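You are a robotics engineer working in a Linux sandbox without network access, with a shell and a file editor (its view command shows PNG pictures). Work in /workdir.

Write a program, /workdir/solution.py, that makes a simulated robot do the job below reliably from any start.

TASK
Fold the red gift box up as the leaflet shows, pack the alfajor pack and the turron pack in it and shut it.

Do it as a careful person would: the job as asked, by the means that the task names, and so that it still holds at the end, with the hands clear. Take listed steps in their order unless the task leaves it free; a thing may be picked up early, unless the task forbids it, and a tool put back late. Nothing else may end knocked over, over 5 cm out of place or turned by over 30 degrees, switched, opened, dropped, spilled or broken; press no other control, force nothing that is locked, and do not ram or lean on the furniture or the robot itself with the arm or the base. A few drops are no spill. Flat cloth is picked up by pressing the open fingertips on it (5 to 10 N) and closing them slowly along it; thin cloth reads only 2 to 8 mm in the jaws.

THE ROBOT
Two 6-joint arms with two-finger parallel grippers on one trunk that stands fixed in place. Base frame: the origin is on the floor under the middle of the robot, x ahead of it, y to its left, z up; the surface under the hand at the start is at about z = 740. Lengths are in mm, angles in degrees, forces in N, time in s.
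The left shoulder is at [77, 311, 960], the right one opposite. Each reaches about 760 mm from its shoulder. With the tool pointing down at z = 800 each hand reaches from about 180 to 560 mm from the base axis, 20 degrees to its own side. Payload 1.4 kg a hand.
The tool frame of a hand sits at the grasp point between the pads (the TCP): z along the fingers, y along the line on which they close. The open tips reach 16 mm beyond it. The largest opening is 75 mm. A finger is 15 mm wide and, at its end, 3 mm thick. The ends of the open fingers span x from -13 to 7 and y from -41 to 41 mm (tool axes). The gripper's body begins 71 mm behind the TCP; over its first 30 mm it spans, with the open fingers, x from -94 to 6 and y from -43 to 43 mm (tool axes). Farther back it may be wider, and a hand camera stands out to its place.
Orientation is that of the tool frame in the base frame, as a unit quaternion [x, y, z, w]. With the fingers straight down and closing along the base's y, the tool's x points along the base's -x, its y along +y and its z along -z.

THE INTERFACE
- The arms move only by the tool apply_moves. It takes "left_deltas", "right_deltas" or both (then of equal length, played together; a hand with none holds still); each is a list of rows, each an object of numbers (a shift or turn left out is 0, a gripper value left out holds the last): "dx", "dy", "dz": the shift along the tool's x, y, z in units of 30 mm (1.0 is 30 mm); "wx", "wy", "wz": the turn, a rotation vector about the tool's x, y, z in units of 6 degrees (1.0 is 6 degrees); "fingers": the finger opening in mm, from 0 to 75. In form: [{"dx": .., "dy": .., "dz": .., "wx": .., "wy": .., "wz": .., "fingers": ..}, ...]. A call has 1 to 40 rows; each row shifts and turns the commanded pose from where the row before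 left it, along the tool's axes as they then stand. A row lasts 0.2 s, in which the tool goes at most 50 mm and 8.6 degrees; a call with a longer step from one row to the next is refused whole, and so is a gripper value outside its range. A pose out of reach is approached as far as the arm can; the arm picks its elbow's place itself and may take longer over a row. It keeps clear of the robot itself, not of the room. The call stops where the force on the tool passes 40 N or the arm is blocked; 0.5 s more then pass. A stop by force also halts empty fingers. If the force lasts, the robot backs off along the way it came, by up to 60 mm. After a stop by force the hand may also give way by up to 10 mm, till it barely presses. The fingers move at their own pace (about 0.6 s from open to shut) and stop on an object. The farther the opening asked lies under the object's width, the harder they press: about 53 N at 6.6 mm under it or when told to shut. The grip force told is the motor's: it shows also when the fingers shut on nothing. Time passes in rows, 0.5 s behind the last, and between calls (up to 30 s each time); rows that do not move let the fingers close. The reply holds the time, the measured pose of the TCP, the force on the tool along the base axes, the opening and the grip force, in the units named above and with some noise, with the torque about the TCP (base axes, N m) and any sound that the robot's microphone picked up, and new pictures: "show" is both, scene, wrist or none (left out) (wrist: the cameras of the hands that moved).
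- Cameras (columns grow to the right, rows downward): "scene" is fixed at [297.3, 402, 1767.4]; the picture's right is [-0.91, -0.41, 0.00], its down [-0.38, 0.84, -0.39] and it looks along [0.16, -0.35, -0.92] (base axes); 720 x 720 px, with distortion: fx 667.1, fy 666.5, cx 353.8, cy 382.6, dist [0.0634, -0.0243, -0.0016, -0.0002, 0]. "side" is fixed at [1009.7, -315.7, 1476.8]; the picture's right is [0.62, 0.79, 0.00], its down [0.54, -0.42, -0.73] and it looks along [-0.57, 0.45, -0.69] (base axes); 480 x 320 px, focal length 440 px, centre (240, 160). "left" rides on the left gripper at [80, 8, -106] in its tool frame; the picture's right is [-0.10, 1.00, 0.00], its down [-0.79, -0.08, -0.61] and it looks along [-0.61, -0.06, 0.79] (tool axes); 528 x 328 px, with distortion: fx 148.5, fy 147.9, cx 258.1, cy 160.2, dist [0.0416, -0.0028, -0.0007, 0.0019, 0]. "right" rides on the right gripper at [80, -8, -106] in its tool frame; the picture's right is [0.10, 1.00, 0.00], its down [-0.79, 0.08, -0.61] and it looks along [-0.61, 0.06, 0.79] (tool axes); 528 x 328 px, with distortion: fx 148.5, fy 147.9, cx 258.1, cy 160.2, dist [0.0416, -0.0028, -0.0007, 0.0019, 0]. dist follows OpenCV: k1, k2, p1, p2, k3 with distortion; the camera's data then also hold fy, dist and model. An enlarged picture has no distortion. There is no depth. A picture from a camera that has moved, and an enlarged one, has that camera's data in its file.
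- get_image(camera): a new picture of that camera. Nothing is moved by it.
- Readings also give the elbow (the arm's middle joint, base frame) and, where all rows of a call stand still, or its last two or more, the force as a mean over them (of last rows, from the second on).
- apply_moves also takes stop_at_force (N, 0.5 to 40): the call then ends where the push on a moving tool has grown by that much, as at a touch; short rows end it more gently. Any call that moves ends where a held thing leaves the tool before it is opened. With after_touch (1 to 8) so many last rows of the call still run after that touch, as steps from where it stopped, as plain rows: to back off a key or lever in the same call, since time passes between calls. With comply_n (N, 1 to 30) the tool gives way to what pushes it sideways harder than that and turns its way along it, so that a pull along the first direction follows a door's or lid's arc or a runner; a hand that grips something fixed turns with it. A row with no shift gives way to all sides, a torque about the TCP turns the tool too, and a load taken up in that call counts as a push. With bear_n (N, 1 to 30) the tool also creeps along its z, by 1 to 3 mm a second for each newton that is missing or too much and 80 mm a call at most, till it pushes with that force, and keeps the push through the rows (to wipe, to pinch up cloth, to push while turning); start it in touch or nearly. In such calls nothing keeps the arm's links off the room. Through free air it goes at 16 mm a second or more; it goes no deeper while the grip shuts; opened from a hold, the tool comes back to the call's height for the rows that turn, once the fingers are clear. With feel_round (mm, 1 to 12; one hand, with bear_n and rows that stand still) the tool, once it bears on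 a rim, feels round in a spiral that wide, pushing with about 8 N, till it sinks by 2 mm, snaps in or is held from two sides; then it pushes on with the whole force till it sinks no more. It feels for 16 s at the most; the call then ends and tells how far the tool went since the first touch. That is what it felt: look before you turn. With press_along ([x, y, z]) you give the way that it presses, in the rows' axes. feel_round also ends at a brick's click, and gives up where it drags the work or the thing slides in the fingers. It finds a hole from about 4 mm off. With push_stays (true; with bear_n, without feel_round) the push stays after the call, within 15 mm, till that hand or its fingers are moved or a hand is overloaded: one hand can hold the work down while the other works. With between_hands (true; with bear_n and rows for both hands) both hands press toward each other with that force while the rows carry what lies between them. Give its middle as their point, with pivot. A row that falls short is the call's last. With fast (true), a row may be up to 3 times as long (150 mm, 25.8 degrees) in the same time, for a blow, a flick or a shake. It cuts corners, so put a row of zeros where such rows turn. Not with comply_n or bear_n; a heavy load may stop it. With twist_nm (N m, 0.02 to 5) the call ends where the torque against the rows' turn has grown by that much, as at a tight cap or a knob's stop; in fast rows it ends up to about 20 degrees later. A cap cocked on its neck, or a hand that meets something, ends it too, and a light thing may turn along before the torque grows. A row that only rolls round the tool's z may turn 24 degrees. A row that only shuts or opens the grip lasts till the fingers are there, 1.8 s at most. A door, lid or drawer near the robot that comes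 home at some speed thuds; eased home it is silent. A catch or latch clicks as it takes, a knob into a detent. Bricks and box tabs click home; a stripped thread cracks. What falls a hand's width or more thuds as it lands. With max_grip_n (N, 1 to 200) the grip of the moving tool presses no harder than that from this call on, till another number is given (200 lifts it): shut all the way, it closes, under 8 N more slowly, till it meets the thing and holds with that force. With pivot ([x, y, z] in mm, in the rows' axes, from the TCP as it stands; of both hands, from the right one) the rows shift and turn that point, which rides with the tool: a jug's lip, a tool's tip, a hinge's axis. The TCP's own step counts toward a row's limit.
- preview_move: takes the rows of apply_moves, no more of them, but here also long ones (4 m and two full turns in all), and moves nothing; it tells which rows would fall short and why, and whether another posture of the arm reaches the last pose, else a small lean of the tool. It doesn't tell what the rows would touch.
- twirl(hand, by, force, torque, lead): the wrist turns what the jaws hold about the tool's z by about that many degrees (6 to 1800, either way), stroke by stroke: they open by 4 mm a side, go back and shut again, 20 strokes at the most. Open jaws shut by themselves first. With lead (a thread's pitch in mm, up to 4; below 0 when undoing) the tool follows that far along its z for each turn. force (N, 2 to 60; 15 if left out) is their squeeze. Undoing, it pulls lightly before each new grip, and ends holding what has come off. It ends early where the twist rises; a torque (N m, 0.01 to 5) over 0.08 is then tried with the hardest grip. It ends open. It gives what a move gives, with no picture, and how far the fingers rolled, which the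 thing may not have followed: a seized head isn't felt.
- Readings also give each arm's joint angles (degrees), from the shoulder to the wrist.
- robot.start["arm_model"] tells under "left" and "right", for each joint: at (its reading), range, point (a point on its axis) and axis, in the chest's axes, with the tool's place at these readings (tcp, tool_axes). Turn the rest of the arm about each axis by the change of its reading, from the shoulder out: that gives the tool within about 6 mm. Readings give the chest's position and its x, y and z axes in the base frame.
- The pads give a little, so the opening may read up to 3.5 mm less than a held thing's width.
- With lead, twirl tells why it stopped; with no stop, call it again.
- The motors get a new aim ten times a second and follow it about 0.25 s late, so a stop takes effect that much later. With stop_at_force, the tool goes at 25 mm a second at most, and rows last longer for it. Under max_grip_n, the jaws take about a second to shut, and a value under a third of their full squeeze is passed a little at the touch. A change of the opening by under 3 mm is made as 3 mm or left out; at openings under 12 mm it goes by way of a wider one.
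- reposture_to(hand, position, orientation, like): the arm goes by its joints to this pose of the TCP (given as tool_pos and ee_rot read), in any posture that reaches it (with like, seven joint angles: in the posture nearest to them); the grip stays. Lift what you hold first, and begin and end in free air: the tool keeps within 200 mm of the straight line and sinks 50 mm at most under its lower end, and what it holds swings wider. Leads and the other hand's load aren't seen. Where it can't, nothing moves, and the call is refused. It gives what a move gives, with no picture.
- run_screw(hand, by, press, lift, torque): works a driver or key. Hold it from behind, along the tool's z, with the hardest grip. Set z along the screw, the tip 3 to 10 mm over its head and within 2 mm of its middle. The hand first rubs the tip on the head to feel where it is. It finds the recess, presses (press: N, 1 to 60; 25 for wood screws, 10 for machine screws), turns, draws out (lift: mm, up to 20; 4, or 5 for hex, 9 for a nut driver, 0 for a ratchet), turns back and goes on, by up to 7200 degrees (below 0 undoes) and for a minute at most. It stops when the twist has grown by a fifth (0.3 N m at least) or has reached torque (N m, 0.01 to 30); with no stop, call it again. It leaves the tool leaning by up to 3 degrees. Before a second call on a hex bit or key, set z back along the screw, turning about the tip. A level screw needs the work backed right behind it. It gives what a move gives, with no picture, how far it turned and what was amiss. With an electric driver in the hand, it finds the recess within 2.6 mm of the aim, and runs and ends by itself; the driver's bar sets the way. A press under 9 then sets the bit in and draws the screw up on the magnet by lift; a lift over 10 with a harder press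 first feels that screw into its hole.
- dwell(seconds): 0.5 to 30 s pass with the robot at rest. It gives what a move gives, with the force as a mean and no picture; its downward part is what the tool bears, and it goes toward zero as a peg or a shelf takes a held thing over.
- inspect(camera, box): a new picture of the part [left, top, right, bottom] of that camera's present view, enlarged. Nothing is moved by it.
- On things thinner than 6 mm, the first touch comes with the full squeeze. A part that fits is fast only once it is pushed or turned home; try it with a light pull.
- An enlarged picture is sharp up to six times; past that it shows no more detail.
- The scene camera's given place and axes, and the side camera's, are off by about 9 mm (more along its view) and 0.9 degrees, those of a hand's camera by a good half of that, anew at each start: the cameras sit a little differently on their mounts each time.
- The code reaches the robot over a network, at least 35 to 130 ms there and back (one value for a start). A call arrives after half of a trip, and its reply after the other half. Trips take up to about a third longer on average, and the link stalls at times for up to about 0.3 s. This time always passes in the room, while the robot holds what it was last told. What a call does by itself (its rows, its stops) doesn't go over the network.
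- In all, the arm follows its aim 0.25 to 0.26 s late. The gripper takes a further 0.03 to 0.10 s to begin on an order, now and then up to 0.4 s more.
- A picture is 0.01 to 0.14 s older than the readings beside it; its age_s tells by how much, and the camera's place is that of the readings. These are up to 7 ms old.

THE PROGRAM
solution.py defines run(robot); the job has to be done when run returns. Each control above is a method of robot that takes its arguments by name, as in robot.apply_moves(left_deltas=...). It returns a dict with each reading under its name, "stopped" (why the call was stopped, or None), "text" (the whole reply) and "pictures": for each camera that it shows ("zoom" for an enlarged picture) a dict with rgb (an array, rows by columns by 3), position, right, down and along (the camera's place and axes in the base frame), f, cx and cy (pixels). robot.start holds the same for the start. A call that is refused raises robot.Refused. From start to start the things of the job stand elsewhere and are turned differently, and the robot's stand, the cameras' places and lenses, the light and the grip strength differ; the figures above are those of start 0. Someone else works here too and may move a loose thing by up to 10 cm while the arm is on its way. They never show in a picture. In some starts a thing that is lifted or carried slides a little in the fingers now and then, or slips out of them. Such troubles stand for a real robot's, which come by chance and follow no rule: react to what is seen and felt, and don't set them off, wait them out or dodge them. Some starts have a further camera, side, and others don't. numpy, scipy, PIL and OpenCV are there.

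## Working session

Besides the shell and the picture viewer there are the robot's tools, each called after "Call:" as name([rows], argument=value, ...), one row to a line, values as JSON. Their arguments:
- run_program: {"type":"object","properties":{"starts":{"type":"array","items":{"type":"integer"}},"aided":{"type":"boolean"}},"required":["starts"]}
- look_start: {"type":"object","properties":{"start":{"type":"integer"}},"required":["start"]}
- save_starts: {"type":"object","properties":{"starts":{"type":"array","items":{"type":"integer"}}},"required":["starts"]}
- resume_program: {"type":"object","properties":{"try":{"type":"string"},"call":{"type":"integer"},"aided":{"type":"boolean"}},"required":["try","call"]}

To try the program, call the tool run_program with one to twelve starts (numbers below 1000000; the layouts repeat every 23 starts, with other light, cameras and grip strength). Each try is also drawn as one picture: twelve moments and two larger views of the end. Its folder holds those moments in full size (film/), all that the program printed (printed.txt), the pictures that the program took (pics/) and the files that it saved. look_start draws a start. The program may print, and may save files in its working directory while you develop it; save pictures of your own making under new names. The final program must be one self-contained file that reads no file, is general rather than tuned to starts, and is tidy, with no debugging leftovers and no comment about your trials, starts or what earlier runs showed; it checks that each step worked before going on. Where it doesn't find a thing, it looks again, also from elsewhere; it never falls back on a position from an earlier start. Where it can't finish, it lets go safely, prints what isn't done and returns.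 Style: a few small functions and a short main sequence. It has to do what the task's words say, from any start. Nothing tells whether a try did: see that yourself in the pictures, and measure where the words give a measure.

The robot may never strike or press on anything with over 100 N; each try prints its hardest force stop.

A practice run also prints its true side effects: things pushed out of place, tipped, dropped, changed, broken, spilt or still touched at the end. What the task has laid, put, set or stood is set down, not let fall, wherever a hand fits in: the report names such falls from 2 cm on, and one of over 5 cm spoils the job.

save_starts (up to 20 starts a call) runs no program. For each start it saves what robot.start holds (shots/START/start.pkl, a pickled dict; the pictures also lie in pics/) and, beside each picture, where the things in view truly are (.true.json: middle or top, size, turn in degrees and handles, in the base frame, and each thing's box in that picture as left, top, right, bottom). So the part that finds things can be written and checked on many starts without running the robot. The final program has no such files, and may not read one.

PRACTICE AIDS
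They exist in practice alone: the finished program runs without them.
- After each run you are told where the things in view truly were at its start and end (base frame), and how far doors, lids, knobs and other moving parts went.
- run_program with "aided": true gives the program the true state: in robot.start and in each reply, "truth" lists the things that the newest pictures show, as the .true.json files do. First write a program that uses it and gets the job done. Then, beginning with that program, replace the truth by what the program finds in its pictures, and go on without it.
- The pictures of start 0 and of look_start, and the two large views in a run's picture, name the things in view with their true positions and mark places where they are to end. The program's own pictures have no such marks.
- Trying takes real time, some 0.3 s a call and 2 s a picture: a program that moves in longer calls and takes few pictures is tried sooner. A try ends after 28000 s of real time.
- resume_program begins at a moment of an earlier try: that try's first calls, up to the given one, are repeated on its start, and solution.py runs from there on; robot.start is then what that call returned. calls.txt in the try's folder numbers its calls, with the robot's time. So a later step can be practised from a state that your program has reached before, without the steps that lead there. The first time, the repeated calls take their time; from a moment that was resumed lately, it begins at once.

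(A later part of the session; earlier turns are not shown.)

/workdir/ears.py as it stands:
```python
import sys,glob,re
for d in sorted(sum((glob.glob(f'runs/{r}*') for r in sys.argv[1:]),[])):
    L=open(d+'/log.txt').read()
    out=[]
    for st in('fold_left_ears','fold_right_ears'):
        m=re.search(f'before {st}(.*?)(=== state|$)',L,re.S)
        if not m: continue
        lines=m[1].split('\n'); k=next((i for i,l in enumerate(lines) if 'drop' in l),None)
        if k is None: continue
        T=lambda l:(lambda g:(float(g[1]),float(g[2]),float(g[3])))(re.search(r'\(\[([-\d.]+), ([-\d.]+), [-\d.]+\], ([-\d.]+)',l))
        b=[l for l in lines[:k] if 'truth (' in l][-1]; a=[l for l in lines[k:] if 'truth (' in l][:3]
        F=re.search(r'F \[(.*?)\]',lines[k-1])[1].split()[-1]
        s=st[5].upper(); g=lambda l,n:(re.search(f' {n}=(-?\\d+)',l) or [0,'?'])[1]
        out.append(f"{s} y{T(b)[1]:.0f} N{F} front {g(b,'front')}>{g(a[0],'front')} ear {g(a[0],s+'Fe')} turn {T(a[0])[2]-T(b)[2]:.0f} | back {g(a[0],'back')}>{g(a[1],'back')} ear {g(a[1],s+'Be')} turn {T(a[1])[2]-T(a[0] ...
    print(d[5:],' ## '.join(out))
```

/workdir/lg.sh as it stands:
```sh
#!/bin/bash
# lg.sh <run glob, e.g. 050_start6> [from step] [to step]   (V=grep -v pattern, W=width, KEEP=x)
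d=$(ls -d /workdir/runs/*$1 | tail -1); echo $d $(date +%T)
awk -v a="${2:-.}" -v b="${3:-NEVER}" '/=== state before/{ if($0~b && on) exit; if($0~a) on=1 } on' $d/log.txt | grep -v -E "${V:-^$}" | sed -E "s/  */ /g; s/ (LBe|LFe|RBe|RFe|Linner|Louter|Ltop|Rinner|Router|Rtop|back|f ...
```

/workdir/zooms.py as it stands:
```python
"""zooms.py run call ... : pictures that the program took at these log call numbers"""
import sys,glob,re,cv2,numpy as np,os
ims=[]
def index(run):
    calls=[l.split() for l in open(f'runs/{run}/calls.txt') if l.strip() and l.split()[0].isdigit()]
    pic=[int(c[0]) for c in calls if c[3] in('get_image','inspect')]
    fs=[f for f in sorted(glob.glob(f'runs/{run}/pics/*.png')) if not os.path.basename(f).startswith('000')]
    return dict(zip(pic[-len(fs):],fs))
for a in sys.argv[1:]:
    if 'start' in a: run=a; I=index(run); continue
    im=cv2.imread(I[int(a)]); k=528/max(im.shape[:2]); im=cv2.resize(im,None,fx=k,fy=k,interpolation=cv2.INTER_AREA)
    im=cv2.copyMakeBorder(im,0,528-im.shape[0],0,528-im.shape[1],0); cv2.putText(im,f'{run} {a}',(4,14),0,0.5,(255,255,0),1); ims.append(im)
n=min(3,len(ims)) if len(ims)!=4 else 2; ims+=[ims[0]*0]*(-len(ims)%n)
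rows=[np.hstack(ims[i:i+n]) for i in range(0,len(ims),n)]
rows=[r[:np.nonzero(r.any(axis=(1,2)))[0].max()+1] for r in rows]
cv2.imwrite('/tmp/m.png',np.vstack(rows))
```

```bash
cd /workdir && export OMP_NUM_THREADS=1 && python3 ears.py 053 056 2>&1 | tail -20; ./lg.sh 056_start15 fold_left_ears | head -60
```

```text
053_start1 
053_start11 L y135 N23.2 front ?>74 ear 134 turn 0 | back 76>67 ear 134 turn 0 ## R y135 N18.7 front ?>74 ear 131 turn 0 | back 67>67 ear 127 turn 0
053_start17 L y138 N15.9 front 79>74 ear 133 turn 0 | back 76>69 ear 129 turn 0 ## R y138 N16.5 front 72>73 ear 132 turn 0 | back 69>66 ear 128 turn 0
053_start2 L y193 N15. front 78>72 ear 135 turn 0 | back 74>68 ear 131 turn 0 ## R y193 N13.5 front 71>72 ear 133 turn 0 | back 68>66 ear 131 turn 0
053_start21 L y180 N17.3 front ?>74 ear 138 turn 0 | back 74>68 ear 130 turn 0 ## R y180 N13.6 front 71>74 ear 133 turn 0 | back 67>63 ear 137 turn 0
053_start22 L y96 N16.4 front 78>74 ear 132 turn 0 | back 76>68 ear 134 turn 0 ## R y96 N12.7 front 72>73 ear 131 turn 0 | back 68>67 ear 129 turn 0
053_start3 L y253 N17.5 front 78>73 ear 134 turn 0 | back 73>66 ear 132 turn 0 ## R y253 N14.8 front 72>73 ear 128 turn 0 | back 66>63 ear 132 turn 0
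053_start4 L y217 N13.5 front 78>74 ear 134 turn 0 | back 74>68 ear 130 turn 0 ## R y217 N16.3 front 73>74 ear 126 turn 0 | back 68>64 ear 131 turn 0
056_start1 L y126 N16.2 front 79>74 ear 136 turn 0 | back 75>68 ear 134 turn 0 ## R y126 N12. front 73>73 ear 133 turn 1 | back 68>67 ear 129 turn 0
056_start11 L y137 N17.3 front ?>74 ear 135 turn 0 | back 76>69 ear 133 turn 0 ## R y137 N17.1 front 72>73 ear 130 turn 0 | back 69>67 ear 127 turn 0
056_start13 L y119 N14.5 front 78>74 ear 136 turn 0 | back 72>66 ear 135 turn 0 ## R y119 N17.8 front 72>73 ear 132 turn 0 | back 66>66 ear 130 turn 0
056_start15 L y241 N12.7 front 79>93 ear 7 turn -7 | back 73>73 ear ? turn 0
056_start2 L y194 N16.8 front 79>75 ear 136 turn 0 | back 75>69 ear 129 turn 0 ## R y194 N19.3 front 73>74 ear 137 turn 0 | back 69>66 ear 136 turn 0
056_start22 L y99 N20.2 front 78>75 ear 133 turn 0 | back 76>68 ear 136 turn 0 ## R y99 N11.9 front 73>74 ear 130 turn 0 | back 68>67 ear 127 turn 0
056_start3 L y250 N16.9 front 78>73 ear 133 turn 0 | back 73>65 ear 131 turn 0 ## R y250 N16.9 front 72>73 ear 130 turn 0 | back 65>63 ear 132 turn 0
056_start4 L y200 N17.2 front ?>74 ear 134 turn 0 | back 75>67 ear 131 turn 0 ## R y200 N18.6 front 73>73 ear 132 turn 0 | back 67>66 ear 129 turn 0
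/workdir/runs/056_start15 03:39:05
[121 202s] === state before fold_left_ears call 121
[122 202s] truth ([386.0, 180.0, 741.0], 5.0, 0) back=78 front=79 flap=-3
[122 202s] scene fit [390.6 191.3] 6.0 [158, 158] {'back': 73}
[123 205s] L tip [231.4 484.2 957.7] off [0.9 1.4 -2.3] F [-0.6 0. 0.7] w 0.0
[123 205s] R tip [229.1 -481. 959.9] off [-1.4 1.9 -0.1] F [-0.3 0.8 -0.8] w 0.0
[124 208s] L tip [375.2 109.2 828.8] off [0.7 -4.7 2.8] F [-1.4 0.4 0.1] w 53.8
[125 208s] truth ([386.0, 180.0, 741.0], 5.0, 0) back=78 front=79 flap=-3
[125 208s] scene fit [391.2 189.1] 6.6 [127, 127] {'back': 73}
[126 208s] truth ([386.0, 180.0, 741.0], 5.0, 0) back=78 front=79 flap=-3
[126 208s] hand fit [391.5 195.4] 5.7 141 {'back': 75}
[127 211s] L tip [373.4 126.9 773.2] off [-0.7 -1.5 1.2] F [0.5 0. 1.6] w 2.0
[128 216s] L tip [366.4 262.1 772.7] off [0.2 -0.5 0.8] F [-0.4 -0.3 1.5] w 2.0
[129 216s] truth ([432.0, 240.0, 741.0], -77.0, 0) back=75 front=79
[131 219s] L tip [314.9 248.4 838.9] off [0.1 -1.5 0.2] F [0.5 -0.9 0.2] w 30.0
[132 222s] L tip [227.6 483.3 962.8] off [-2.9 0.4 2.8] F [-0.9 -0.1 1.5] w 30.0
[133 225s] L tip [313. 388. 803.8] off [0.5 0.6 1.1] F [-0.5 0.2 0.4] w 0.0
[133 225s] R tip [471.2 73.9 775.8] off [1.4 0.8 -0.1] F [-0.4 -0.5 0.1] w 0.0
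[134 225s] truth ([432.0, 241.0, 741.0], -77.0, 0) front=79
[134 225s] scene fit [436.4 254. ] -75.7 [248, 248] {'back': 70}
[135 225s] truth ([432.0, 241.0, 741.0], -77.0, 0) front=79
[135 225s] hand fit [436.7 250.6] -76.1 193 {'back': 73}
[136 227s] R tip [470.7 68.9 747.2] off [-0.7 0.3 1.4] F [-0.4 1. -0.1] w 0.0
[137 228s] R tip [471. 69.2 746.8] off [-0.4 0.6 1. ] F [-0.2 0.3 5.1] w 0.0
[138 229s] R tip [471.4 70.5 747.7] off [-0. 1.9 1.8] F [-0.5 0. 12.8] w 0.0
[139 230s] R tip [470.6 70.2 744.9] off [-0.8 1.6 -0.9] F [-0.1 0.2 12.7] w 0.0
[139 230s] drop [-3.4] [True, True, True]
[140 234s] L tip [387.5 301.8 768.7] off [-5.4 -1.9 -2. ] F [-0.7 0.6 -0.3] w 0.0
[141 234s] truth ([457.0, 240.0, 742.0], -84.0, 0) back=73 front=93 LFe=7
[143 240s] L tip [350.9 391.4 779.2] off [0.4 -1.7 -0.8] F [1.4 0.1 -0.3] w 0.0
[144 245s] L tip [454.3 315.9 774.9] off [0.3 -2.9 1.2] F [-0.8 -0.3 1.2] w 0.0
[145 245s] truth ([459.0, 240.0, 742.0], -84.0, 0) back=73 front=79 LFe=7
[147 252s] L tip [449.5 416.9 781.3] off [-1.3 -1.1 0.5] F [-0.3 -1.2 0.1] w 0.0
[148 253s] R tip [469.6 66.8 800.6] off [-0.1 0.4 -0.6] F [-0.1 0.7 -0.3] w 0.0
[149 255s] L tip [312.9 382.8 801.4] off [0.6 0.2 0.7] F [1.4 1.1 0.9] w 0.0
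[150 255s] truth ([459.0, 240.0, 742.0], -84.0, 0) front=79 LFe=7
[150 255s] scene fit [463.7 254.2] -83.0 [211, 211] {'back': 68, 'left front ear': 75, 'left back ear': 7}
[151 255s] truth ([459.0, 240.0, 742.0], -84.0, 0) front=79 LFe=7
[151 255s] hand fit [466. 252.7] -82.8 226 {'back': 71, 'left front ear': 75, 'left back ear': 4}
[152 258s] L tip [311.6 381.2 840.8] off [-0.7 -1.1 -0.3] F [0. 0.4 -0.4] w 0.0
[152 258s] FAILED fold_left_ears an ear is not folded in
[153 259s] L tip [310.6 380.7 840.4] off [-0.9 -0.4 -0.5] F [-0.2 0.5 0.5] w 15.0
[153 259s] R tip [470.1 66.4 800.8] off [-0.2 -0.3 -0.3] F [-0.1 -0.7 -0.7] w 15.0
[154 260s] L tip [298.2 396.5 861.1] off [-0.6 -1.7 -0.5] F [0.3 0. -0.3] w 15.0
[155 262s] L tip [232.1 482.7 959.9] off [1.6 -0.1 -0.1] F [-0.1 -0.5 -0.2] w 15.0
[156 264s] R tip [450.3 49.1 853.2] off [1. 1.1 -0.7] F [1. 0.7 0.4] w 15.0
[157 266s] R tip [232.3 -484.1 962. ] off [1.8 -1.2 2. ] F [-0.1 0.1 0.2] w 15.0
[158 266s] truth ([459.0, 240.0, 742.0], -84.0, 0) back=73 front=79 LFe=7 flap=-3
[158 266s] scene fit [463.5 254. ] -83.1 [238, 239] {'back': 68}
[159 266s] truth ([459.0, 240.0, 742.0], -84.0, 0) back=73 front=79 LFe=7 flap=-3
[159 266s] scene fit [463.5 254. ] -83.1 [238, 238] {'back': 68}
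[160 271s] L tip [353.9 401. 799.4] off [-2.2 0.9 -1.3] F [-0.4 0.2 0.4] w 0.0
[160 271s] R tip [472.4 69. 777.6] off [-3.4 -0.1 1.7] F [-0.6 -0.8 0.4] w 0.0
[161 271s] truth ([459.0, 240.0, 742.0], -84.0, 0) front=79 LFe=7
[161 271s] scene fit [463.7 254. ] -83.0 [194, 194] {'back': 68}
[162 271s] truth ([459.0, 240.0, 742.0], -84.0, 0) front=79 LFe=7
[162 271s] hand fit [465.2 250.8] -83.1 187 {'back': 71}
[163 274s] R tip [476.8 66.1 747.9] off [-0.5 0.1 2. ] F [1.2 0.8 0. ] w 0.0
[164 274s] R tip [476.5 65.5 746.7] off [-0.8 -0.4 0.8] F [0.2 -0.8 8.3] w 0.0
[165 275s] R tip [475.5 65.6 744.6] off [-1.8 -0.3 -1.3] F [-1.1 -0.2 10.7] w 0.0
```

```bash
cd /workdir && export OMP_NUM_THREADS=1 && ./lg.sh 056_start13 close_left_side pack_alfajor | head -90
```

```text
/workdir/runs/056_start13 03:40:08
[228 384s] === state before close_left_side call 228
[229 385s] L tip [375.5 146.6 828. ] off [-2.3 -1.8 0.5] F [-0.1 -1.3 0.2] w 54.0
[230 385s] truth ([455.0, 123.0, 741.0], -87.0, 0) LBe=78 LFe=78 Rinner=99 Rtop=80
[230 385s] scene fit [441. 131.6] -86.0 [72, 65] {}
[231 385s] truth ([455.0, 123.0, 741.0], -87.0, 0) LBe=78 LFe=78 Rinner=99 Rtop=80
[231 385s] hand fit [440.5 130.6] -86.2 87 {}
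[232 389s] L tip [379.6 150.4 771.4] off [0.2 -0.2 -1.1] F [0.9 0.5 -0.4] w 2.0
[233 393s] L tip [371.5 145.3 820.5] off [3.4 -0.9 4.3] F [0.5 3.2 5.9] w 2.0
[234 393s] truth ([449.0, 106.0, 823.0], -86.0, 61) LBe=86 Louter=61 Rinner=99 Rtop=80
[236 402s] L tip [334.3 78.7 840.7] off [1.7 -1.5 0.2] F [0.9 -1.3 0.9] w 30.0
[237 402s] truth ([447.0, 59.0, 741.0], -87.0, 0) LBe=80 LFe=83 Louter=30 Rinner=99 Rtop=80
[237 402s] scene fit [435.9 67.2] -84.9 [170, 170] {'left outer': 29}
[238 406s] L tip [410. 306.3 791.3] off [3.5 -0.5 -0.5] F [-0.5 0.8 0.4] w 0.0
[238 406s] R tip [429.3 -26.6 831. ] off [-2.7 -3.3 1. ] F [-0.4 -0.1 1.8] w 39.6
[239 406s] truth ([447.0, 59.0, 741.0], -87.0, 0) Louter=30 Rinner=99 Rtop=80
[239 406s] scene fit [435.8 67.3] -84.9 [162, 162] {}
[240 406s] truth ([447.0, 59.0, 741.0], -87.0, 0) Louter=30 Rinner=99 Rtop=80
[241 406s] truth ([447.0, 59.0, 741.0], -87.0, 0) Louter=30 Rinner=99 Rtop=80
[241 406s] hand fit [439.5 68.5] -85.3 173 {}
[242 408s] L tip [416.9 261.5 775.6] off [1.2 -0.9 0.1] F [-0.5 0.2 0.5] w 0.0
[242 408s] R tip [436. -21.1 787.3] off [1.1 0.9 3.3] F [0.4 0.7 15.1] w 8.6
[243 415s] L tip [452. 143.8 801. ] off [-5.3 -1.4 -5.5] F [-0.7 0.7 1.1] w 47.2
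[244 420s] L tip [457.7 146.7 763. ] off [0.8 -3.2 1.5] F [-0.3 -0.1 2.3] w 33.2
[245 420s] truth ([449.0, 56.0, 741.0], -87.0, 0) Linner=56 Ltop=98 Rinner=100 Rtop=80
[246 421s] L tip [459.5 159.2 764.5] off [3.3 -0.8 4.5] F [0.5 -0.6 0.8] w 8.6
[247 421s] truth ([450.0, 55.0, 741.0], -88.0, 0) Linner=108 Ltop=72 Rinner=100 Rtop=80
[248 423s] L tip [459.8 158.7 764.9] off [3.7 -1.2 4.9] F [0.5 -1.5 1.9] w 8.6
[249 424s] L tip [460.9 158.8 764.8] off [4.8 -1.1 9.8] F [-8. 1.9 14.8] w 8.6
[250 424s] L tip [461.3 158.6 764.4] off [5.2 -1.4 9.4] F [-10. 2.1 17.8] w 8.6
[251 426s] L tip [462.7 157.7 765.4] off [6.6 -2.2 10.4] F [-10.9 1.4 24.4] w 8.6
[252 426s] L tip [461.9 157.8 764.4] off [5.8 -2.1 9.4] F [-10.9 1.6 22.8] w 8.6
[253 427s] L tip [461.1 157.9 764.1] off [5. -2.1 9.1] F [-11.8 1.3 26.5] w 8.6
[254 429s] L tip [460.3 157.9 762.1] off [4.1 -2.1 7.1] F [-11.6 0.8 26.5] w 8.6
[255 430s] L tip [460.3 157.8 760.9] off [4.2 -2.2 5.9] F [-6.9 -0.1 26. ] w 8.6
[256 431s] L tip [459.8 158.5 759.6] off [3.6 -1.5 4.6] F [-9. 0.7 31.2] w 8.6
[257 432s] L tip [458.7 158. 759.1] off [2.6 -2. 4.1] F [-5.2 -1.7 28.8] w 8.6
[258 432s] L tip [458.6 158.3 758.8] off [2.4 -1.6 3.8] F [-6. 0.4 32.2] w 8.6
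[259 434s] L tip [459.4 158.2 759.5] off [3.2 -1.8 4.5] F [-4.5 1.6 36.3] w 8.6
[260 438s] L tip [461.2 158.6 763.8] off [5. -1.4 3.8] F [-2.4 1.2 4.1] w 8.6
[261 438s] truth ([451.0, 55.0, 741.0], -88.0, 0) Linner=105 Ltop=75 Rinner=100 Rtop=80
[262 439s] L tip [461.3 158.1 764. ] off [5.2 -1.9 4. ] F [-1.8 -0.2 3.8] w 8.6
[263 440s] L tip [462.6 158.5 764.7] off [6.4 -1.4 9.7] F [-8. 2.5 15.8] w 8.6
[264 441s] L tip [462.4 158.9 764.1] off [6.2 -1.1 9.1] F [-8.7 3.2 15.9] w 8.6
[265 442s] L tip [462.9 158.1 764.1] off [6.7 -1.9 9.1] F [-10.9 1.8 20.1] w 8.6
[266 443s] L tip [465. 156.5 766. ] off [8.9 -3.5 11. ] F [-6.9 -0.1 24.5] w 8.6
[267 444s] L tip [463.9 157. 764.9] off [7.8 -3. 9.9] F [-7.1 0.9 25.5] w 8.6
[268 445s] L tip [463.1 157.5 764. ] off [7. -2.5 9. ] F [-6.7 1.5 25.3] w 8.6
[269 446s] L tip [462.1 157.5 762.1] off [6. -2.4 7.1] F [-4.5 0.5 25.4] w 8.6
[270 447s] L tip [460.8 158. 760.1] off [4.7 -2. 5.1] F [-6. 0.9 25. ] w 8.6
[271 448s] L tip [459.5 158.9 758. ] off [3.4 -1.1 3. ] F [-6.4 2.1 29.9] w 8.6
[272 449s] L tip [460.2 158.2 758.8] off [4. -1.8 3.8] F [-4.9 1.3 32.5] w 8.6
[273 450s] L tip [462.3 156.9 761.2] off [6.2 -3. 6.2] F [-0.5 -1.4 37.1] w 8.6
[274 452s] L tip [454.6 160.4 839.8] off [-1.6 0.5 -0.2] F [-0.3 0.2 -0.1] w 29.6
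[275 452s] truth ([452.0, 55.0, 741.0], -88.0, 0) Linner=101 Ltop=78 Rinner=100 Rtop=80
[275 452s] FAILED close_left_side the tabs did not click home
[276 454s] L tip [454. 160.3 839.9] off [-0.7 0. -0. ] F [-0.1 0.8 0.2] w 44.8
[276 454s] R tip [435.1 -24.8 782.5] off [0.1 -0.9 -0.2] F [-0.9 0.2 0.7] w 23.6
[277 455s] L tip [410.4 155.9 881.5] off [0.6 -0.6 1.2] F [1. -0.9 -0.2] w 44.8
[278 457s] L tip [227.6 481.9 958.7] off [-2.9 -0.9 -1.3] F [0.4 0. 0.5] w 44.8
[279 458s] R tip [402. -26.6 830.2] off [-0.4 0.6 -2.4] F [1.4 1.4 -0.8] w 23.6
[280 461s] R tip [228.6 -482.2 958.2] off [-1.9 0.6 -1.8] F [0.5 -0.6 -0.3] w 23.6
[281 461s] truth ([452.0, 55.0, 741.0], -88.0, 0) Linner=101 Ltop=78
[281 461s] scene fit [440. 63.8] -86.0 [117, 117] {}
[282 464s] L tip [377.3 83.2 828.7] off [-0.7 -0.3 1.2] F [0.1 -0.2 0.9] w 53.6
[283 464s] truth ([452.0, 55.0, 741.0], -88.0, 0) Linner=101 Ltop=78 Rinner=100 Rtop=79
[283 464s] scene fit [446.6 64.3] -86.2 [49, 11] {}
[284 464s] truth ([452.0, 55.0, 741.0], -88.0, 0) Linner=101 Ltop=78 Rinner=100 Rtop=79
[284 464s] hand fit [440.9 66.7] -86.1 60 {}
[285 467s] L tip [381. 86.6 773.1] off [1.1 -0. 0.6] F [0.9 -0.7 1.6] w 2.0
[286 471s] L tip [367.7 147.1 817. ] off [-0.5 0.8 0.8] F [-0.1 0.6 -0.2] w 2.0
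[287 471s] truth ([446.0, 105.0, 822.0], -85.0, 60) Linner=101 Ltop=78 Rinner=100 Rtop=79
[289 480s] L tip [331.5 77.5 839.1] off [-1.1 -2.7 -1.4] F [-0.1 -1.3 0.5] w 30.0
[290 480s] truth ([447.0, 55.0, 741.0], -87.0, 0) Linner=101 Ltop=78 Rinner=100 Rtop=79
[290 480s] scene fit [436.5 65.7] -84.3 [180, 9] {'left outer': 80}
[291 484s] L tip [402.5 302.7 790.9] off [-2.2 -2.3 -0.8] F [-0.3 0.9 0. ] w 0.0
[291 484s] R tip [432.7 -27. 828.6] off [-0.8 -2.1 -1.4] F [0.1 0.8 0.4] w 39.6
[292 484s] truth ([447.0, 55.0, 741.0], -87.0, 0) Ltop=78 Rinner=100 Rtop=79
[292 484s] scene fit [437.1 65.9] -85.1 [168, 171] {}
[293 484s] truth ([447.0, 55.0, 741.0], -87.0, 0) Ltop=78 Rinner=100 Rtop=79
[294 484s] truth ([447.0, 55.0, 741.0], -87.0, 0) Ltop=78 Rinner=100 Rtop=79
[294 484s] hand fit [439.3 66.1] -85.1 158 {}
[295 487s] L tip [414.5 258.7 776.3] off [-0.3 -1.2 0.8] F [0.6 0.4 0. ] w 0.0
[295 487s] R tip [437.4 -22.5 789.3] off [2.4 1.9 5.3] F [-1.9 -0.3 20.2] w 8.6
[296 494s] L tip [447.8 145.2 794.9] off [-9. 2.3 -11.5] F [0.1 -0.4 -0.6] w 47.0
[297 498s] !! heard: click, click
[297 498s] L tip [450. 147.8 758.6] off [-6.4 0.3 -2.9] F [-2.4 0.5 4.3] w 33.2
[298 498s] truth ([448.0, 54.0, 741.0], -86.0, 0) Linner=97 Ltop=82 Rinner=101 Rtop=79
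[299 500s] L tip [455.3 156.3 839.5] off [-0.3 -1.3 -0.5] F [0.4 -1. -0.2] w 29.8
[300 500s] truth ([448.0, 54.0, 741.0], -87.0, 0) Linner=95 Ltop=84 Rinner=101 Rtop=79
```

```bash
cd /workdir && export OMP_NUM_THREADS=1 && ./lg.sh 056_start3 lead_wings_in | head -90
```

```text
/workdir/runs/056_start3 03:40:08
[326 580s] === state before lead_wings_in call 326
[327 583s] L tip [487.2 229.1 930.1] off [3.4 -2.8 -1.6] F [-0.3 -0.9 1.1] w 47.0
[327 583s] R tip [512.5 -17.1 932.2] off [-0.3 1.3 0.4] F [-2.4 -0.2 -0.6] w 46.7
[328 583s] truth ([460.0, 122.0, 741.0], -84.0, 0) Linner=98 Lwing=59 Ltop=82 Rinner=102 Rwing=60 Rtop=78 flap=55
[328 583s] scene fit [458. 98.] -82.0 [211, 210] {'lid': 3}
[329 583s] truth ([460.0, 122.0, 741.0], -84.0, 0) Linner=98 Lwing=59 Ltop=82 Rinner=102 Rwing=60 Rtop=78 flap=55
[330 583s] truth ([460.0, 122.0, 741.0], -84.0, 0) Linner=98 Lwing=59 Ltop=82 Rinner=102 Rwing=60 Rtop=78 flap=55
[330 583s] hand fit [456.8 98.2] -82.6 235 {'lid': 3}
[331 587s] L tip [495.4 174.2 880.8] off [-0.1 1.4 -5.9] F [1. 1.6 0.3] w 38.1
[331 587s] R tip [514.7 30.7 885. ] off [1.4 -5.2 -1.7] F [-1.3 -2.7 0.4] w 37.8
[332 587s] truth ([461.0, 122.0, 741.0], -84.0, 0) Linner=98 Lwing=115 Ltop=82 lid=-3 Rinner=102 Rwing=104 Rtop=78 flap=55
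[333 590s] L tip [433.3 167.9 836.8] off [7.5 -0.9 7. ] F [-0.8 -0.6 3.4] w 27.0
[333 590s] R tip [451.7 19.7 833.4] off [6.7 -2.3 3.7] F [0.7 -0.9 0.7] w 27.5
[334 590s] truth ([453.0, 123.0, 741.0], -85.0, 0) Linner=98 Lwing=125 Ltop=82 Rinner=102 Rwing=99 Rtop=78
[336 601s] L tip [431.9 209.6 936.9] off [1.2 -1.1 -2. ] F [-1.2 -0.9 -0.8] w 42.4
[336 601s] R tip [461. -18.2 937.4] off [0.5 -0.9 -1.5] F [-1.8 -0.4 -0.7] w 41.6
[337 601s] truth ([452.0, 124.0, 741.0], -84.0, 0) Linner=98 Lwing=87 Ltop=82 lid=35 Rinner=102 Rwing=87 Rtop=78 flap=54
[337 601s] === state before shut_lid call 337
[338 601s] truth ([452.0, 124.0, 741.0], -84.0, 0) Linner=98 Lwing=87 Ltop=82 lid=35 Rinner=102 Rwing=87 Rtop=78 flap=54
[338 601s] scene fit [448.8 99.1] -81.7 [140, 136] {}
[339 603s] R tip [475.9 -91.2 850.7] off [-0.1 -2.3 0.7] F [0.3 -0.9 1.1] w 74.5
[340 603s] truth ([452.0, 124.0, 741.0], -84.0, 0) Lwing=87 Ltop=82 lid=35 Rinner=102 Rwing=87 Rtop=78 flap=54
[341 603s] truth ([452.0, 124.0, 741.0], -84.0, 0) Lwing=87 Ltop=82 lid=35 Rinner=102 Rwing=87 Rtop=78 flap=54
[341 603s] side look 257 {'lid': 36, 'flap': 51}
[342 607s] L tip [547.1 112.5 824.9] off [3.2 -2.7 -1.1] F [-1.1 -0.4 0.5] w 0.0
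[343 609s] L tip [510.6 110.7 774.6] off [2.3 0.7 -1.4] F [2.1 0.7 0.6] w 0.0
[344 610s] R tip [437.3 105.8 946.7] off [3.7 -3.7 4.5] F [1.4 0.1 1.1] w 69.4
[345 610s] truth ([447.0, 123.0, 741.0], -83.0, 0) Linner=98 Lwing=87 Ltop=82 lid=35 Rinner=102 flap=54
[345 610s] scene fit [445.3 98.7] -81.2 [112, 113] {}
[346 610s] truth ([447.0, 123.0, 741.0], -83.0, 0) Linner=98 Lwing=87 Ltop=82 lid=35 Rinner=102 flap=54
[346 610s] hand fit [443.8 97.3] -81.5 43 {}
[347 615s] R tip [454. 107.4 875.2] off [12.2 0.3 7.2] F [2. 0.9 2. ] w 42.9
[348 615s] truth ([447.0, 123.0, 741.0], -83.0, 0) Linner=98 Lwing=88 Ltop=82 lid=52 Rinner=102 Rwing=88 Rtop=77 flap=55
[349 618s] R tip [432.9 105.5 848.3] off [14.7 1.9 10.8] F [1.3 0.8 2.2] w 39.7
[350 618s] truth ([447.0, 123.0, 741.0], -83.0, 0) Linner=98 Lwing=89 Ltop=82 lid=73 Rwing=89 Rtop=77 flap=55
[351 619s] R tip [427.6 104.1 836.8] off [14.7 1.4 13.6] F [1.5 -0.6 2. ] w 39.7
[352 619s] truth ([447.0, 123.0, 741.0], -83.0, 0) Linner=98 Lwing=89 Ltop=82 lid=81 Rinner=102 Rwing=89 Rtop=77 flap=55
[353 624s] R tip [392.2 100.4 809. ] off [5. 1.5 3.1] F [-1.1 -1. 10.2] w 74.5
[354 626s] L tip [550.5 112.9 841. ] off [1.4 -0.1 -5. ] F [-0.9 -0.5 -0.6] w 0.0
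[356 632s] R tip [391.8 95.7 864.4] off [0.8 -2.9 -0.6] F [0.1 0.4 0.2] w 74.5
[357 634s] L tip [231.3 482.9 956.5] off [0.8 0. -3.5] F [-0.9 -0.4 0.6] w 0.0
[358 634s] truth ([440.0, 124.0, 741.0], -83.0, 0) Lwing=88 Ltop=82 lid=61 Rinner=102 Rwing=88 Rtop=77 flap=47
[358 634s] scene fit [438.5 99.2] -80.7 [144, 145] {}
[359 637s] R tip [471. -87.9 848. ] off [2. 0.5 -2. ] F [0.9 0.3 -0.3] w 74.5
[360 637s] truth ([440.0, 124.0, 741.0], -83.0, 0) Lwing=88 lid=61 Rinner=102 Rwing=88 Rtop=77 flap=47
[361 637s] truth ([440.0, 124.0, 741.0], -83.0, 0) Lwing=88 lid=61 Rinner=102 Rwing=88 Rtop=77 flap=47
[361 637s] side look 280 {'lid': 62, 'flap': 48}
[362 640s] R tip [228.7 -478.9 960.9] off [-1.8 3.9 0.9] F [-0.3 -0.8 0.8] w 74.5
[363 640s] truth ([440.0, 124.0, 741.0], -83.0, 0) Linner=98 Lwing=88 Ltop=82 flap=47
[363 640s] FAILED shut_lid the lid is not shut
[364 642s] L tip [232.2 482.5 953.3] off [0.5 -0.1 -2.9] F [-0.4 0.4 0.4] w 15.1
[364 642s] R tip [228.8 -477.4 960.8] off [0.1 1.3 0.1] F [0.2 -0.5 0.6] w 74.5
[365 643s] L tip [233.2 480.2 1011.6] off [0.6 -2. -1.7] F [-1.3 0.1 -0.7] w 15.1
[366 644s] L tip [233.6 483.9 961. ] off [3.1 1. 1. ] F [-0.4 0.5 0.9] w 15.1
[367 645s] R tip [229.7 -477.1 990.2] off [0.9 0.1 -0.6] F [-0.8 0.5 -0.8] w 74.5
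[368 646s] R tip [227. -484. 961.2] off [-3.5 -1.2 1.2] F [0. -0.7 0.6] w 74.5
[369 646s] truth ([440.0, 124.0, 741.0], -83.0, 0) Linner=98 Lwing=88 Ltop=82 flap=47
[369 646s] scene fit [436.7 98.9] -81.4 [136, 135] {}
[370 646s] truth ([440.0, 124.0, 741.0], -83.0, 0) Linner=98 Lwing=88 Ltop=82 flap=47
[370 646s] scene fit [436.8 99. ] -81.5 [135, 136] {}
[371 650s] R tip [468.1 -93.9 848. ] off [3.1 -5. -2. ] F [0.6 0.3 0.5] w 74.5
[372 650s] truth ([440.0, 124.0, 741.0], -83.0, 0) Lwing=88 lid=61 Rinner=102 Rwing=88 Rtop=77 flap=47
[373 650s] truth ([440.0, 124.0, 741.0], -83.0, 0) Lwing=88 lid=61 Rinner=102 Rwing=88 Rtop=77 flap=47
[373 650s] side look 255 {'lid': 62, 'flap': 49}
[374 653s] L tip [527.6 110.8 829.6] off [-6.1 -4.3 3.6] F [-2.2 -0.6 0.2] w 0.0
[375 655s] L tip [500.1 110. 774.4] off [1.9 0.9 -1.6] F [1.8 1.1 -0.2] w 0.0
[376 657s] R tip [383.5 102.3 888.2] off [-5.2 1.4 2.3] F [0.3 1. 1. ] w 69.4
[377 657s] truth ([437.0, 123.0, 741.0], -82.0, 0) Linner=98 Lwing=88 Ltop=82 lid=61 Rinner=102 Rwing=88 flap=47
[377 657s] scene fit [433.5 99.4] -80.9 [25, 26] {}
[378 657s] truth ([437.0, 123.0, 741.0], -82.0, 0) Linner=98 Lwing=88 Ltop=82 lid=61 Rinner=102 Rwing=88 flap=47
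[378 657s] hand fit [432. 98.] -81.2 60 {}
[379 661s] R tip [414.6 102.1 852.1] off [-5.7 -4.2 -4.4] F [-1.6 1. 1.4] w 43.5
[380 661s] truth ([440.0, 123.0, 742.0], -81.0, 0) Linner=98 Lwing=88 Ltop=82 lid=56 Rwing=88 Rtop=77 flap=106
[381 663s] R tip [403.7 100.7 830.6] off [-1.3 -3.3 -2.1] F [-1.2 0.9 1.7] w 40.5
[382 663s] truth ([440.0, 123.0, 741.0], -81.0, 0) Linner=98 Lwing=89 Ltop=82 lid=69 Rwing=89 Rtop=77 flap=104
[383 665s] R tip [401.8 100.3 822.3] off [0.4 -3.2 -0.9] F [-1.4 -1.1 1.5] w 38.9
[384 665s] truth ([440.0, 123.0, 741.0], -81.0, 0) Linner=98 Lwing=89 Ltop=82 lid=73 Rwing=89 Rtop=77 flap=105
[385 669s] R tip [379.1 97. 802.7] off [3.5 -2.4 -3.2] F [0.6 -0.5 8.4] w 74.8
[386 671s] L tip [539.4 114.5 840.4] off [2.2 0.2 -5.6] F [-0.7 0.4 -0.9] w 0.0
[388 677s] R tip [379.6 93.4 858. ] off [1.8 -2.2 -1.8] F [1. -0.1 -1. ] w 74.8
[389 679s] L tip [229.3 485.3 956.5] off [-1.2 2.5 -3.5] F [0.6 0.1 0.3] w 0.0
[390 679s] truth ([438.0, 122.0, 741.0], -81.0, 0) Linner=97 Lwing=89 Ltop=82 lid=92 Rinner=102 Rwing=89 Rtop=77 flap=88
[390 679s] scene fit [435.3 98.6] -78.7 [147, 152] {}
[391 681s] R tip [477.2 -93.9 852.1] off [4.8 -6.2 2.1] F [0. -0.1 0.3] w 74.8
[392 681s] truth ([438.0, 122.0, 741.0], -81.0, 0) Lwing=89 lid=92 Rinner=102 Rwing=89 Rtop=77 flap=88
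[393 681s] truth ([438.0, 122.0, 741.0], -81.0, 0) Lwing=89 lid=92 Rinner=102 Rwing=89 Rtop=77 flap=88
[393 681s] side look 403 {'lid': 88, 'flap': 88}
[394 684s] R tip [231.3 -478.4 960.8] off [0.8 4.5 0.8] F [-0.9 1.7 0. ] w 74.8
[395 684s] truth ([438.0, 122.0, 741.0], -81.0, 0) Linner=97 Lwing=89 Ltop=82
```

```bash
cd /workdir && export OMP_NUM_THREADS=1 && python3 zooms.py 056_start3 340 346 348 350 378 380
```

```text
(no output)
```

View /tmp/m.png

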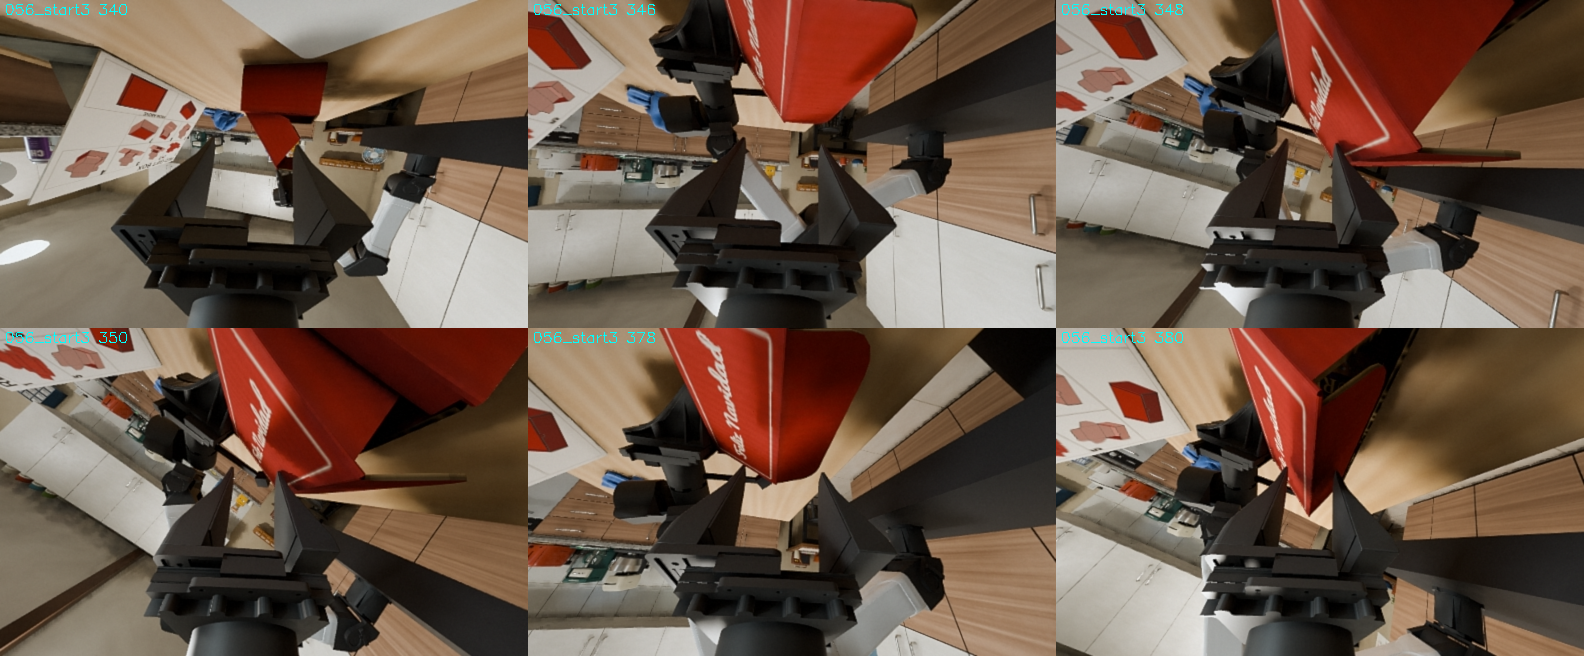

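```bash
cd /workdir && for d in runs/056_start{1,11,13,2,22,3,4} runs/055_start17 runs/054_start21; do echo "== ${d##*/}"; awk '/before shut_lid/{on=1} on' $d/log.txt | grep -E "truth|R tip|side look" | sed -E 's/  +/ /g; s/\[ /[/g; s/ (L|R)(inner|top|outer|Be|Fe)=[0-9]+//g; s/ (back|front)=[0-9]+//g; s/truth \(\[([0-9.-]+), ([0-9.-]+), [0-9.]+\], ([0-9.-]+), [0-9]+\)/T \1 \2 \3/; s/^\[[0-9]+ [0-9]+s\] ?//; s/R tip \[[^]]*\] //' | sed -n '5,15p' | tr '\n' '|' | cut -c1-700; echo; done
```

```text
== 056_start1
side look 270 {'lid': 36, 'flap': 57}|off [-2.3 1.8 -7.2] F [-2.5 -2.3 -1.5] w 69.6|T 429.0 65.0 -87.0 Lwing=87 lid=33 flap=57|T 429.0 65.0 -87.0 Lwing=87 lid=33 flap=57|off [-1.8 0.2 0.9] F [-0.7 0. 3.4] w 40.6|T 429.0 66.0 -87.0 Lwing=88 lid=40 Rwing=88 flap=119|off [4. 1.2 3.2] F [-1.3 -0.5 2. ] w 40.3|T 429.0 66.0 -87.0 Lwing=88 lid=58 Rwing=88 flap=120|off [5.3 2. 6.3] F [-1.6 -1.7 2.2] w 39.7|T 429.0 66.0 -87.0 Lwing=88 lid=65 Rwing=88 flap=121|off [0.9 -2.6 -1.7] F [0.8 -1.4 9.1] w 74.8|

== 056_start11
side look 292 {'lid': 37, 'flap': 46}|off [-2.3 -4.9 0.3] F [1.6 0.7 0.6] w 69.0|T 433.0 68.0 -87.0 Lwing=87 lid=33 flap=55|T 433.0 68.0 -87.0 Lwing=87 lid=33 flap=55|off [-2.9 -2.2 -1.5] F [1.1 0.6 0.3] w 69.0|T 433.0 68.0 -87.0 Lwing=87 lid=33 flap=55|T 433.0 68.0 -87.0 Lwing=87 lid=33 flap=55|off [-0.4 1.1 1.1] F [-0.4 0.9 3.2] w 43.1|T 446.0 69.0 -89.0 Lwing=88 lid=45 Rwing=88 flap=107|off [5.7 2.7 6.8] F [-2.2 -0.4 4. ] w 40.0|T 448.0 69.0 -88.0 Lwing=88 lid=60 Rwing=88 flap=104|

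== 056_start13
side look 156 {'lid': 37, 'flap': 55}|off [-0.3 -1.4 -1.9] F [-2.7 -1.3 0.4] w 69.0|T 449.0 55.0 -88.0 Lwing=87 lid=34 flap=56|T 449.0 55.0 -88.0 Lwing=87 lid=34 flap=56|off [-2.4 -0.4 -0.1] F [-2. 1.1 3.8] w 42.8|T 449.0 55.0 -88.0 Lwing=88 lid=44 Rwing=88 flap=118|off [2.9 -0.1 0.8] F [-1. -0.8 0.7] w 39.8|T 449.0 55.0 -88.0 Lwing=88 lid=62 Rwing=88 flap=116|off [4.2 0. 3.9] F [-1.9 -0.9 2. ] w 40.0|T 449.0 55.0 -88.0 Lwing=89 lid=68 Rwing=89 flap=115|off [3.9 -1.6 -0.8] F [-2.1 -3. 15.1] w 74.6|

== 056_start2
side look 280 {'lid': 37, 'flap': 109}|off [-1. -1.9 1.9] F [-1.4 -1.8 -0.8] w 69.6|T 423.0 85.0 -83.0 Lwing=87 lid=36 flap=59|T 423.0 85.0 -83.0 Lwing=87 lid=36 flap=59|off [-4.6 -3.8 -1.4] F [-1.3 -0.3 2.3] w 42.6|T 423.0 86.0 -83.0 Lwing=88 lid=44 Rwing=88 flap=121|off [2.7 -0. 2.8] F [-1.6 0.1 2.5] w 39.9|T 423.0 86.0 -83.0 Lwing=88 lid=60 Rwing=88 flap=124|off [4.3 0.3 6.5] F [-1.6 -0.7 2.8] w 39.9|T 423.0 86.0 -83.0 Lwing=89 lid=67 Rwing=89 flap=125|off [3.3 -2. -0.4] F [-0.8 -1.2 10.8] w 74.7|

== 056_start22
side look 302 {'lid': 37, 'flap': 41}|off [2.1 1. 0.3] F [0.7 1.8 0.8] w 68.9|T 419.0 43.0 -87.0 Lwing=87 lid=34 flap=55|T 419.0 43.0 -87.0 Lwing=87 lid=34 flap=55|off [-2.4 -2.4 -0.3] F [-1.8 -0.2 3.5] w 42.8|T 419.0 43.0 -87.0 Lwing=88 lid=40 Rwing=88 flap=122|off [4.6 0.6 3.4] F [-1.4 -0.6 2.2] w 40.0|T 419.0 43.0 -87.0 Lwing=88 lid=56 Rwing=88 flap=124|off [6.2 1.4 8.1] F [-2.2 -1.3 2.4] w 39.5|T 420.0 43.0 -87.0 Lwing=88 lid=62 Rwing=88 flap=126|off [4.4 -1.4 -3.7] F [1.1 0.4 4.7] w 75.0|

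== 056_start3
side look 257 {'lid': 36, 'flap': 51}|off [3.7 -3.7 4.5] F [1.4 0.1 1.1] w 69.4|T 447.0 123.0 -83.0 Lwing=87 lid=35 flap=54|T 447.0 123.0 -83.0 Lwing=87 lid=35 flap=54|off [12.2 0.3 7.2] F [2. 0.9 2. ] w 42.9|T 447.0 123.0 -83.0 Lwing=88 lid=52 Rwing=88 flap=55|off [14.7 1.9 10.8] F [1.3 0.8 2.2] w 39.7|T 447.0 123.0 -83.0 Lwing=89 lid=73 Rwing=89 flap=55|off [14.7 1.4 13.6] F [1.5 -0.6 2. ] w 39.7|T 447.0 123.0 -83.0 Lwing=89 lid=81 Rwing=89 flap=55|off [5. 1.5 3.1] F [-1.1 -1. 10.2] w 74.5|

== 056_start4
side look 129 {'lid': 37, 'flap': 111}|off [-4.2 1.9 -5.4] F [-2.3 -1.7 -0.7] w 69.6|T 438.0 73.0 -81.0 Lwing=87 lid=32 flap=58|T 438.0 73.0 -81.0 Lwing=87 lid=32 flap=58|off [-0.9 -0.6 0.2] F [-0.5 -1.6 2.1] w 43.7|T 438.0 73.0 -81.0 Lwing=87 lid=36 Rwing=87 flap=127|off [7.5 3.6 7.9] F [0.1 -0.6 2.5] w 40.2|T 439.0 73.0 -81.0 Lwing=88 lid=49 Rwing=88 flap=133|off [9.7 4.8 11.8] F [-0.9 -0.9 2.3] w 39.4|T 439.0 73.0 -81.0 Lwing=88 lid=55 Rwing=88 flap=136|off [1.8 -0.1 -3.2] F [-0.5 -0.7 7.1] w 74.9|

== 055_start17
side look 283 {'lid': 38, 'flap': 53}|off [0.8 0.8 3.7] F [-3.2 -1.7 -0.7] w 69.0|T 439.0 128.0 -90.0 Lwing=87 lid=35 flap=56|T 439.0 128.0 -90.0 Lwing=87 lid=35 flap=56|off [-2.9 -1.8 -1. ] F [-1.7 -0.9 1. ] w 62.8|T 439.0 128.0 -90.0 Lwing=88 lid=39 Rwing=88 flap=82|off [-6.3 -0.5 -0.7] F [-1.7 0.4 3.1] w 45.2|T 439.0 128.0 -90.0 Lwing=88 lid=44 Rwing=88 flap=108|off [0. 1. 0.1] F [-0.6 -1.6 1.4] w 39.8|T 439.0 128.0 -90.0 Lwing=88 lid=62 Rwing=88 flap=112|off [2.1 0.8 4. ] F [-1.1 -1. 1.6] w 39.6|

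== 054_start21
side look 250 {'lid': 33, 'flap': 42}|off [-2. 1.1 -2.4] F [-1.5 -1.7 -1.1] w 69.0|T 420.0 121.0 -88.0 Lwing=87 lid=34 flap=57|T 420.0 121.0 -88.0 Lwing=87 lid=34 flap=57|off [-4.8 -3. -1.4] F [-1.5 -1.7 0.7] w 62.1|T 420.0 121.0 -88.0 Lwing=87 lid=36 Rwing=87 flap=81|off [-11.8 0.4 0.3] F [-1.9 0.8 3.3] w 45.9|T 420.0 121.0 -88.0 Lwing=88 lid=44 Rwing=88 flap=106|off [-8.5 1.5 -5.1] F [-2.3 1. 2.2] w 43.2|T 421.0 121.0 -88.0 Lwing=89 lid=70 Rwing=89 flap=103|off [-7.2 0.5 -4.6] F [-3.6 -0.8 2.4] w 40.5|
```

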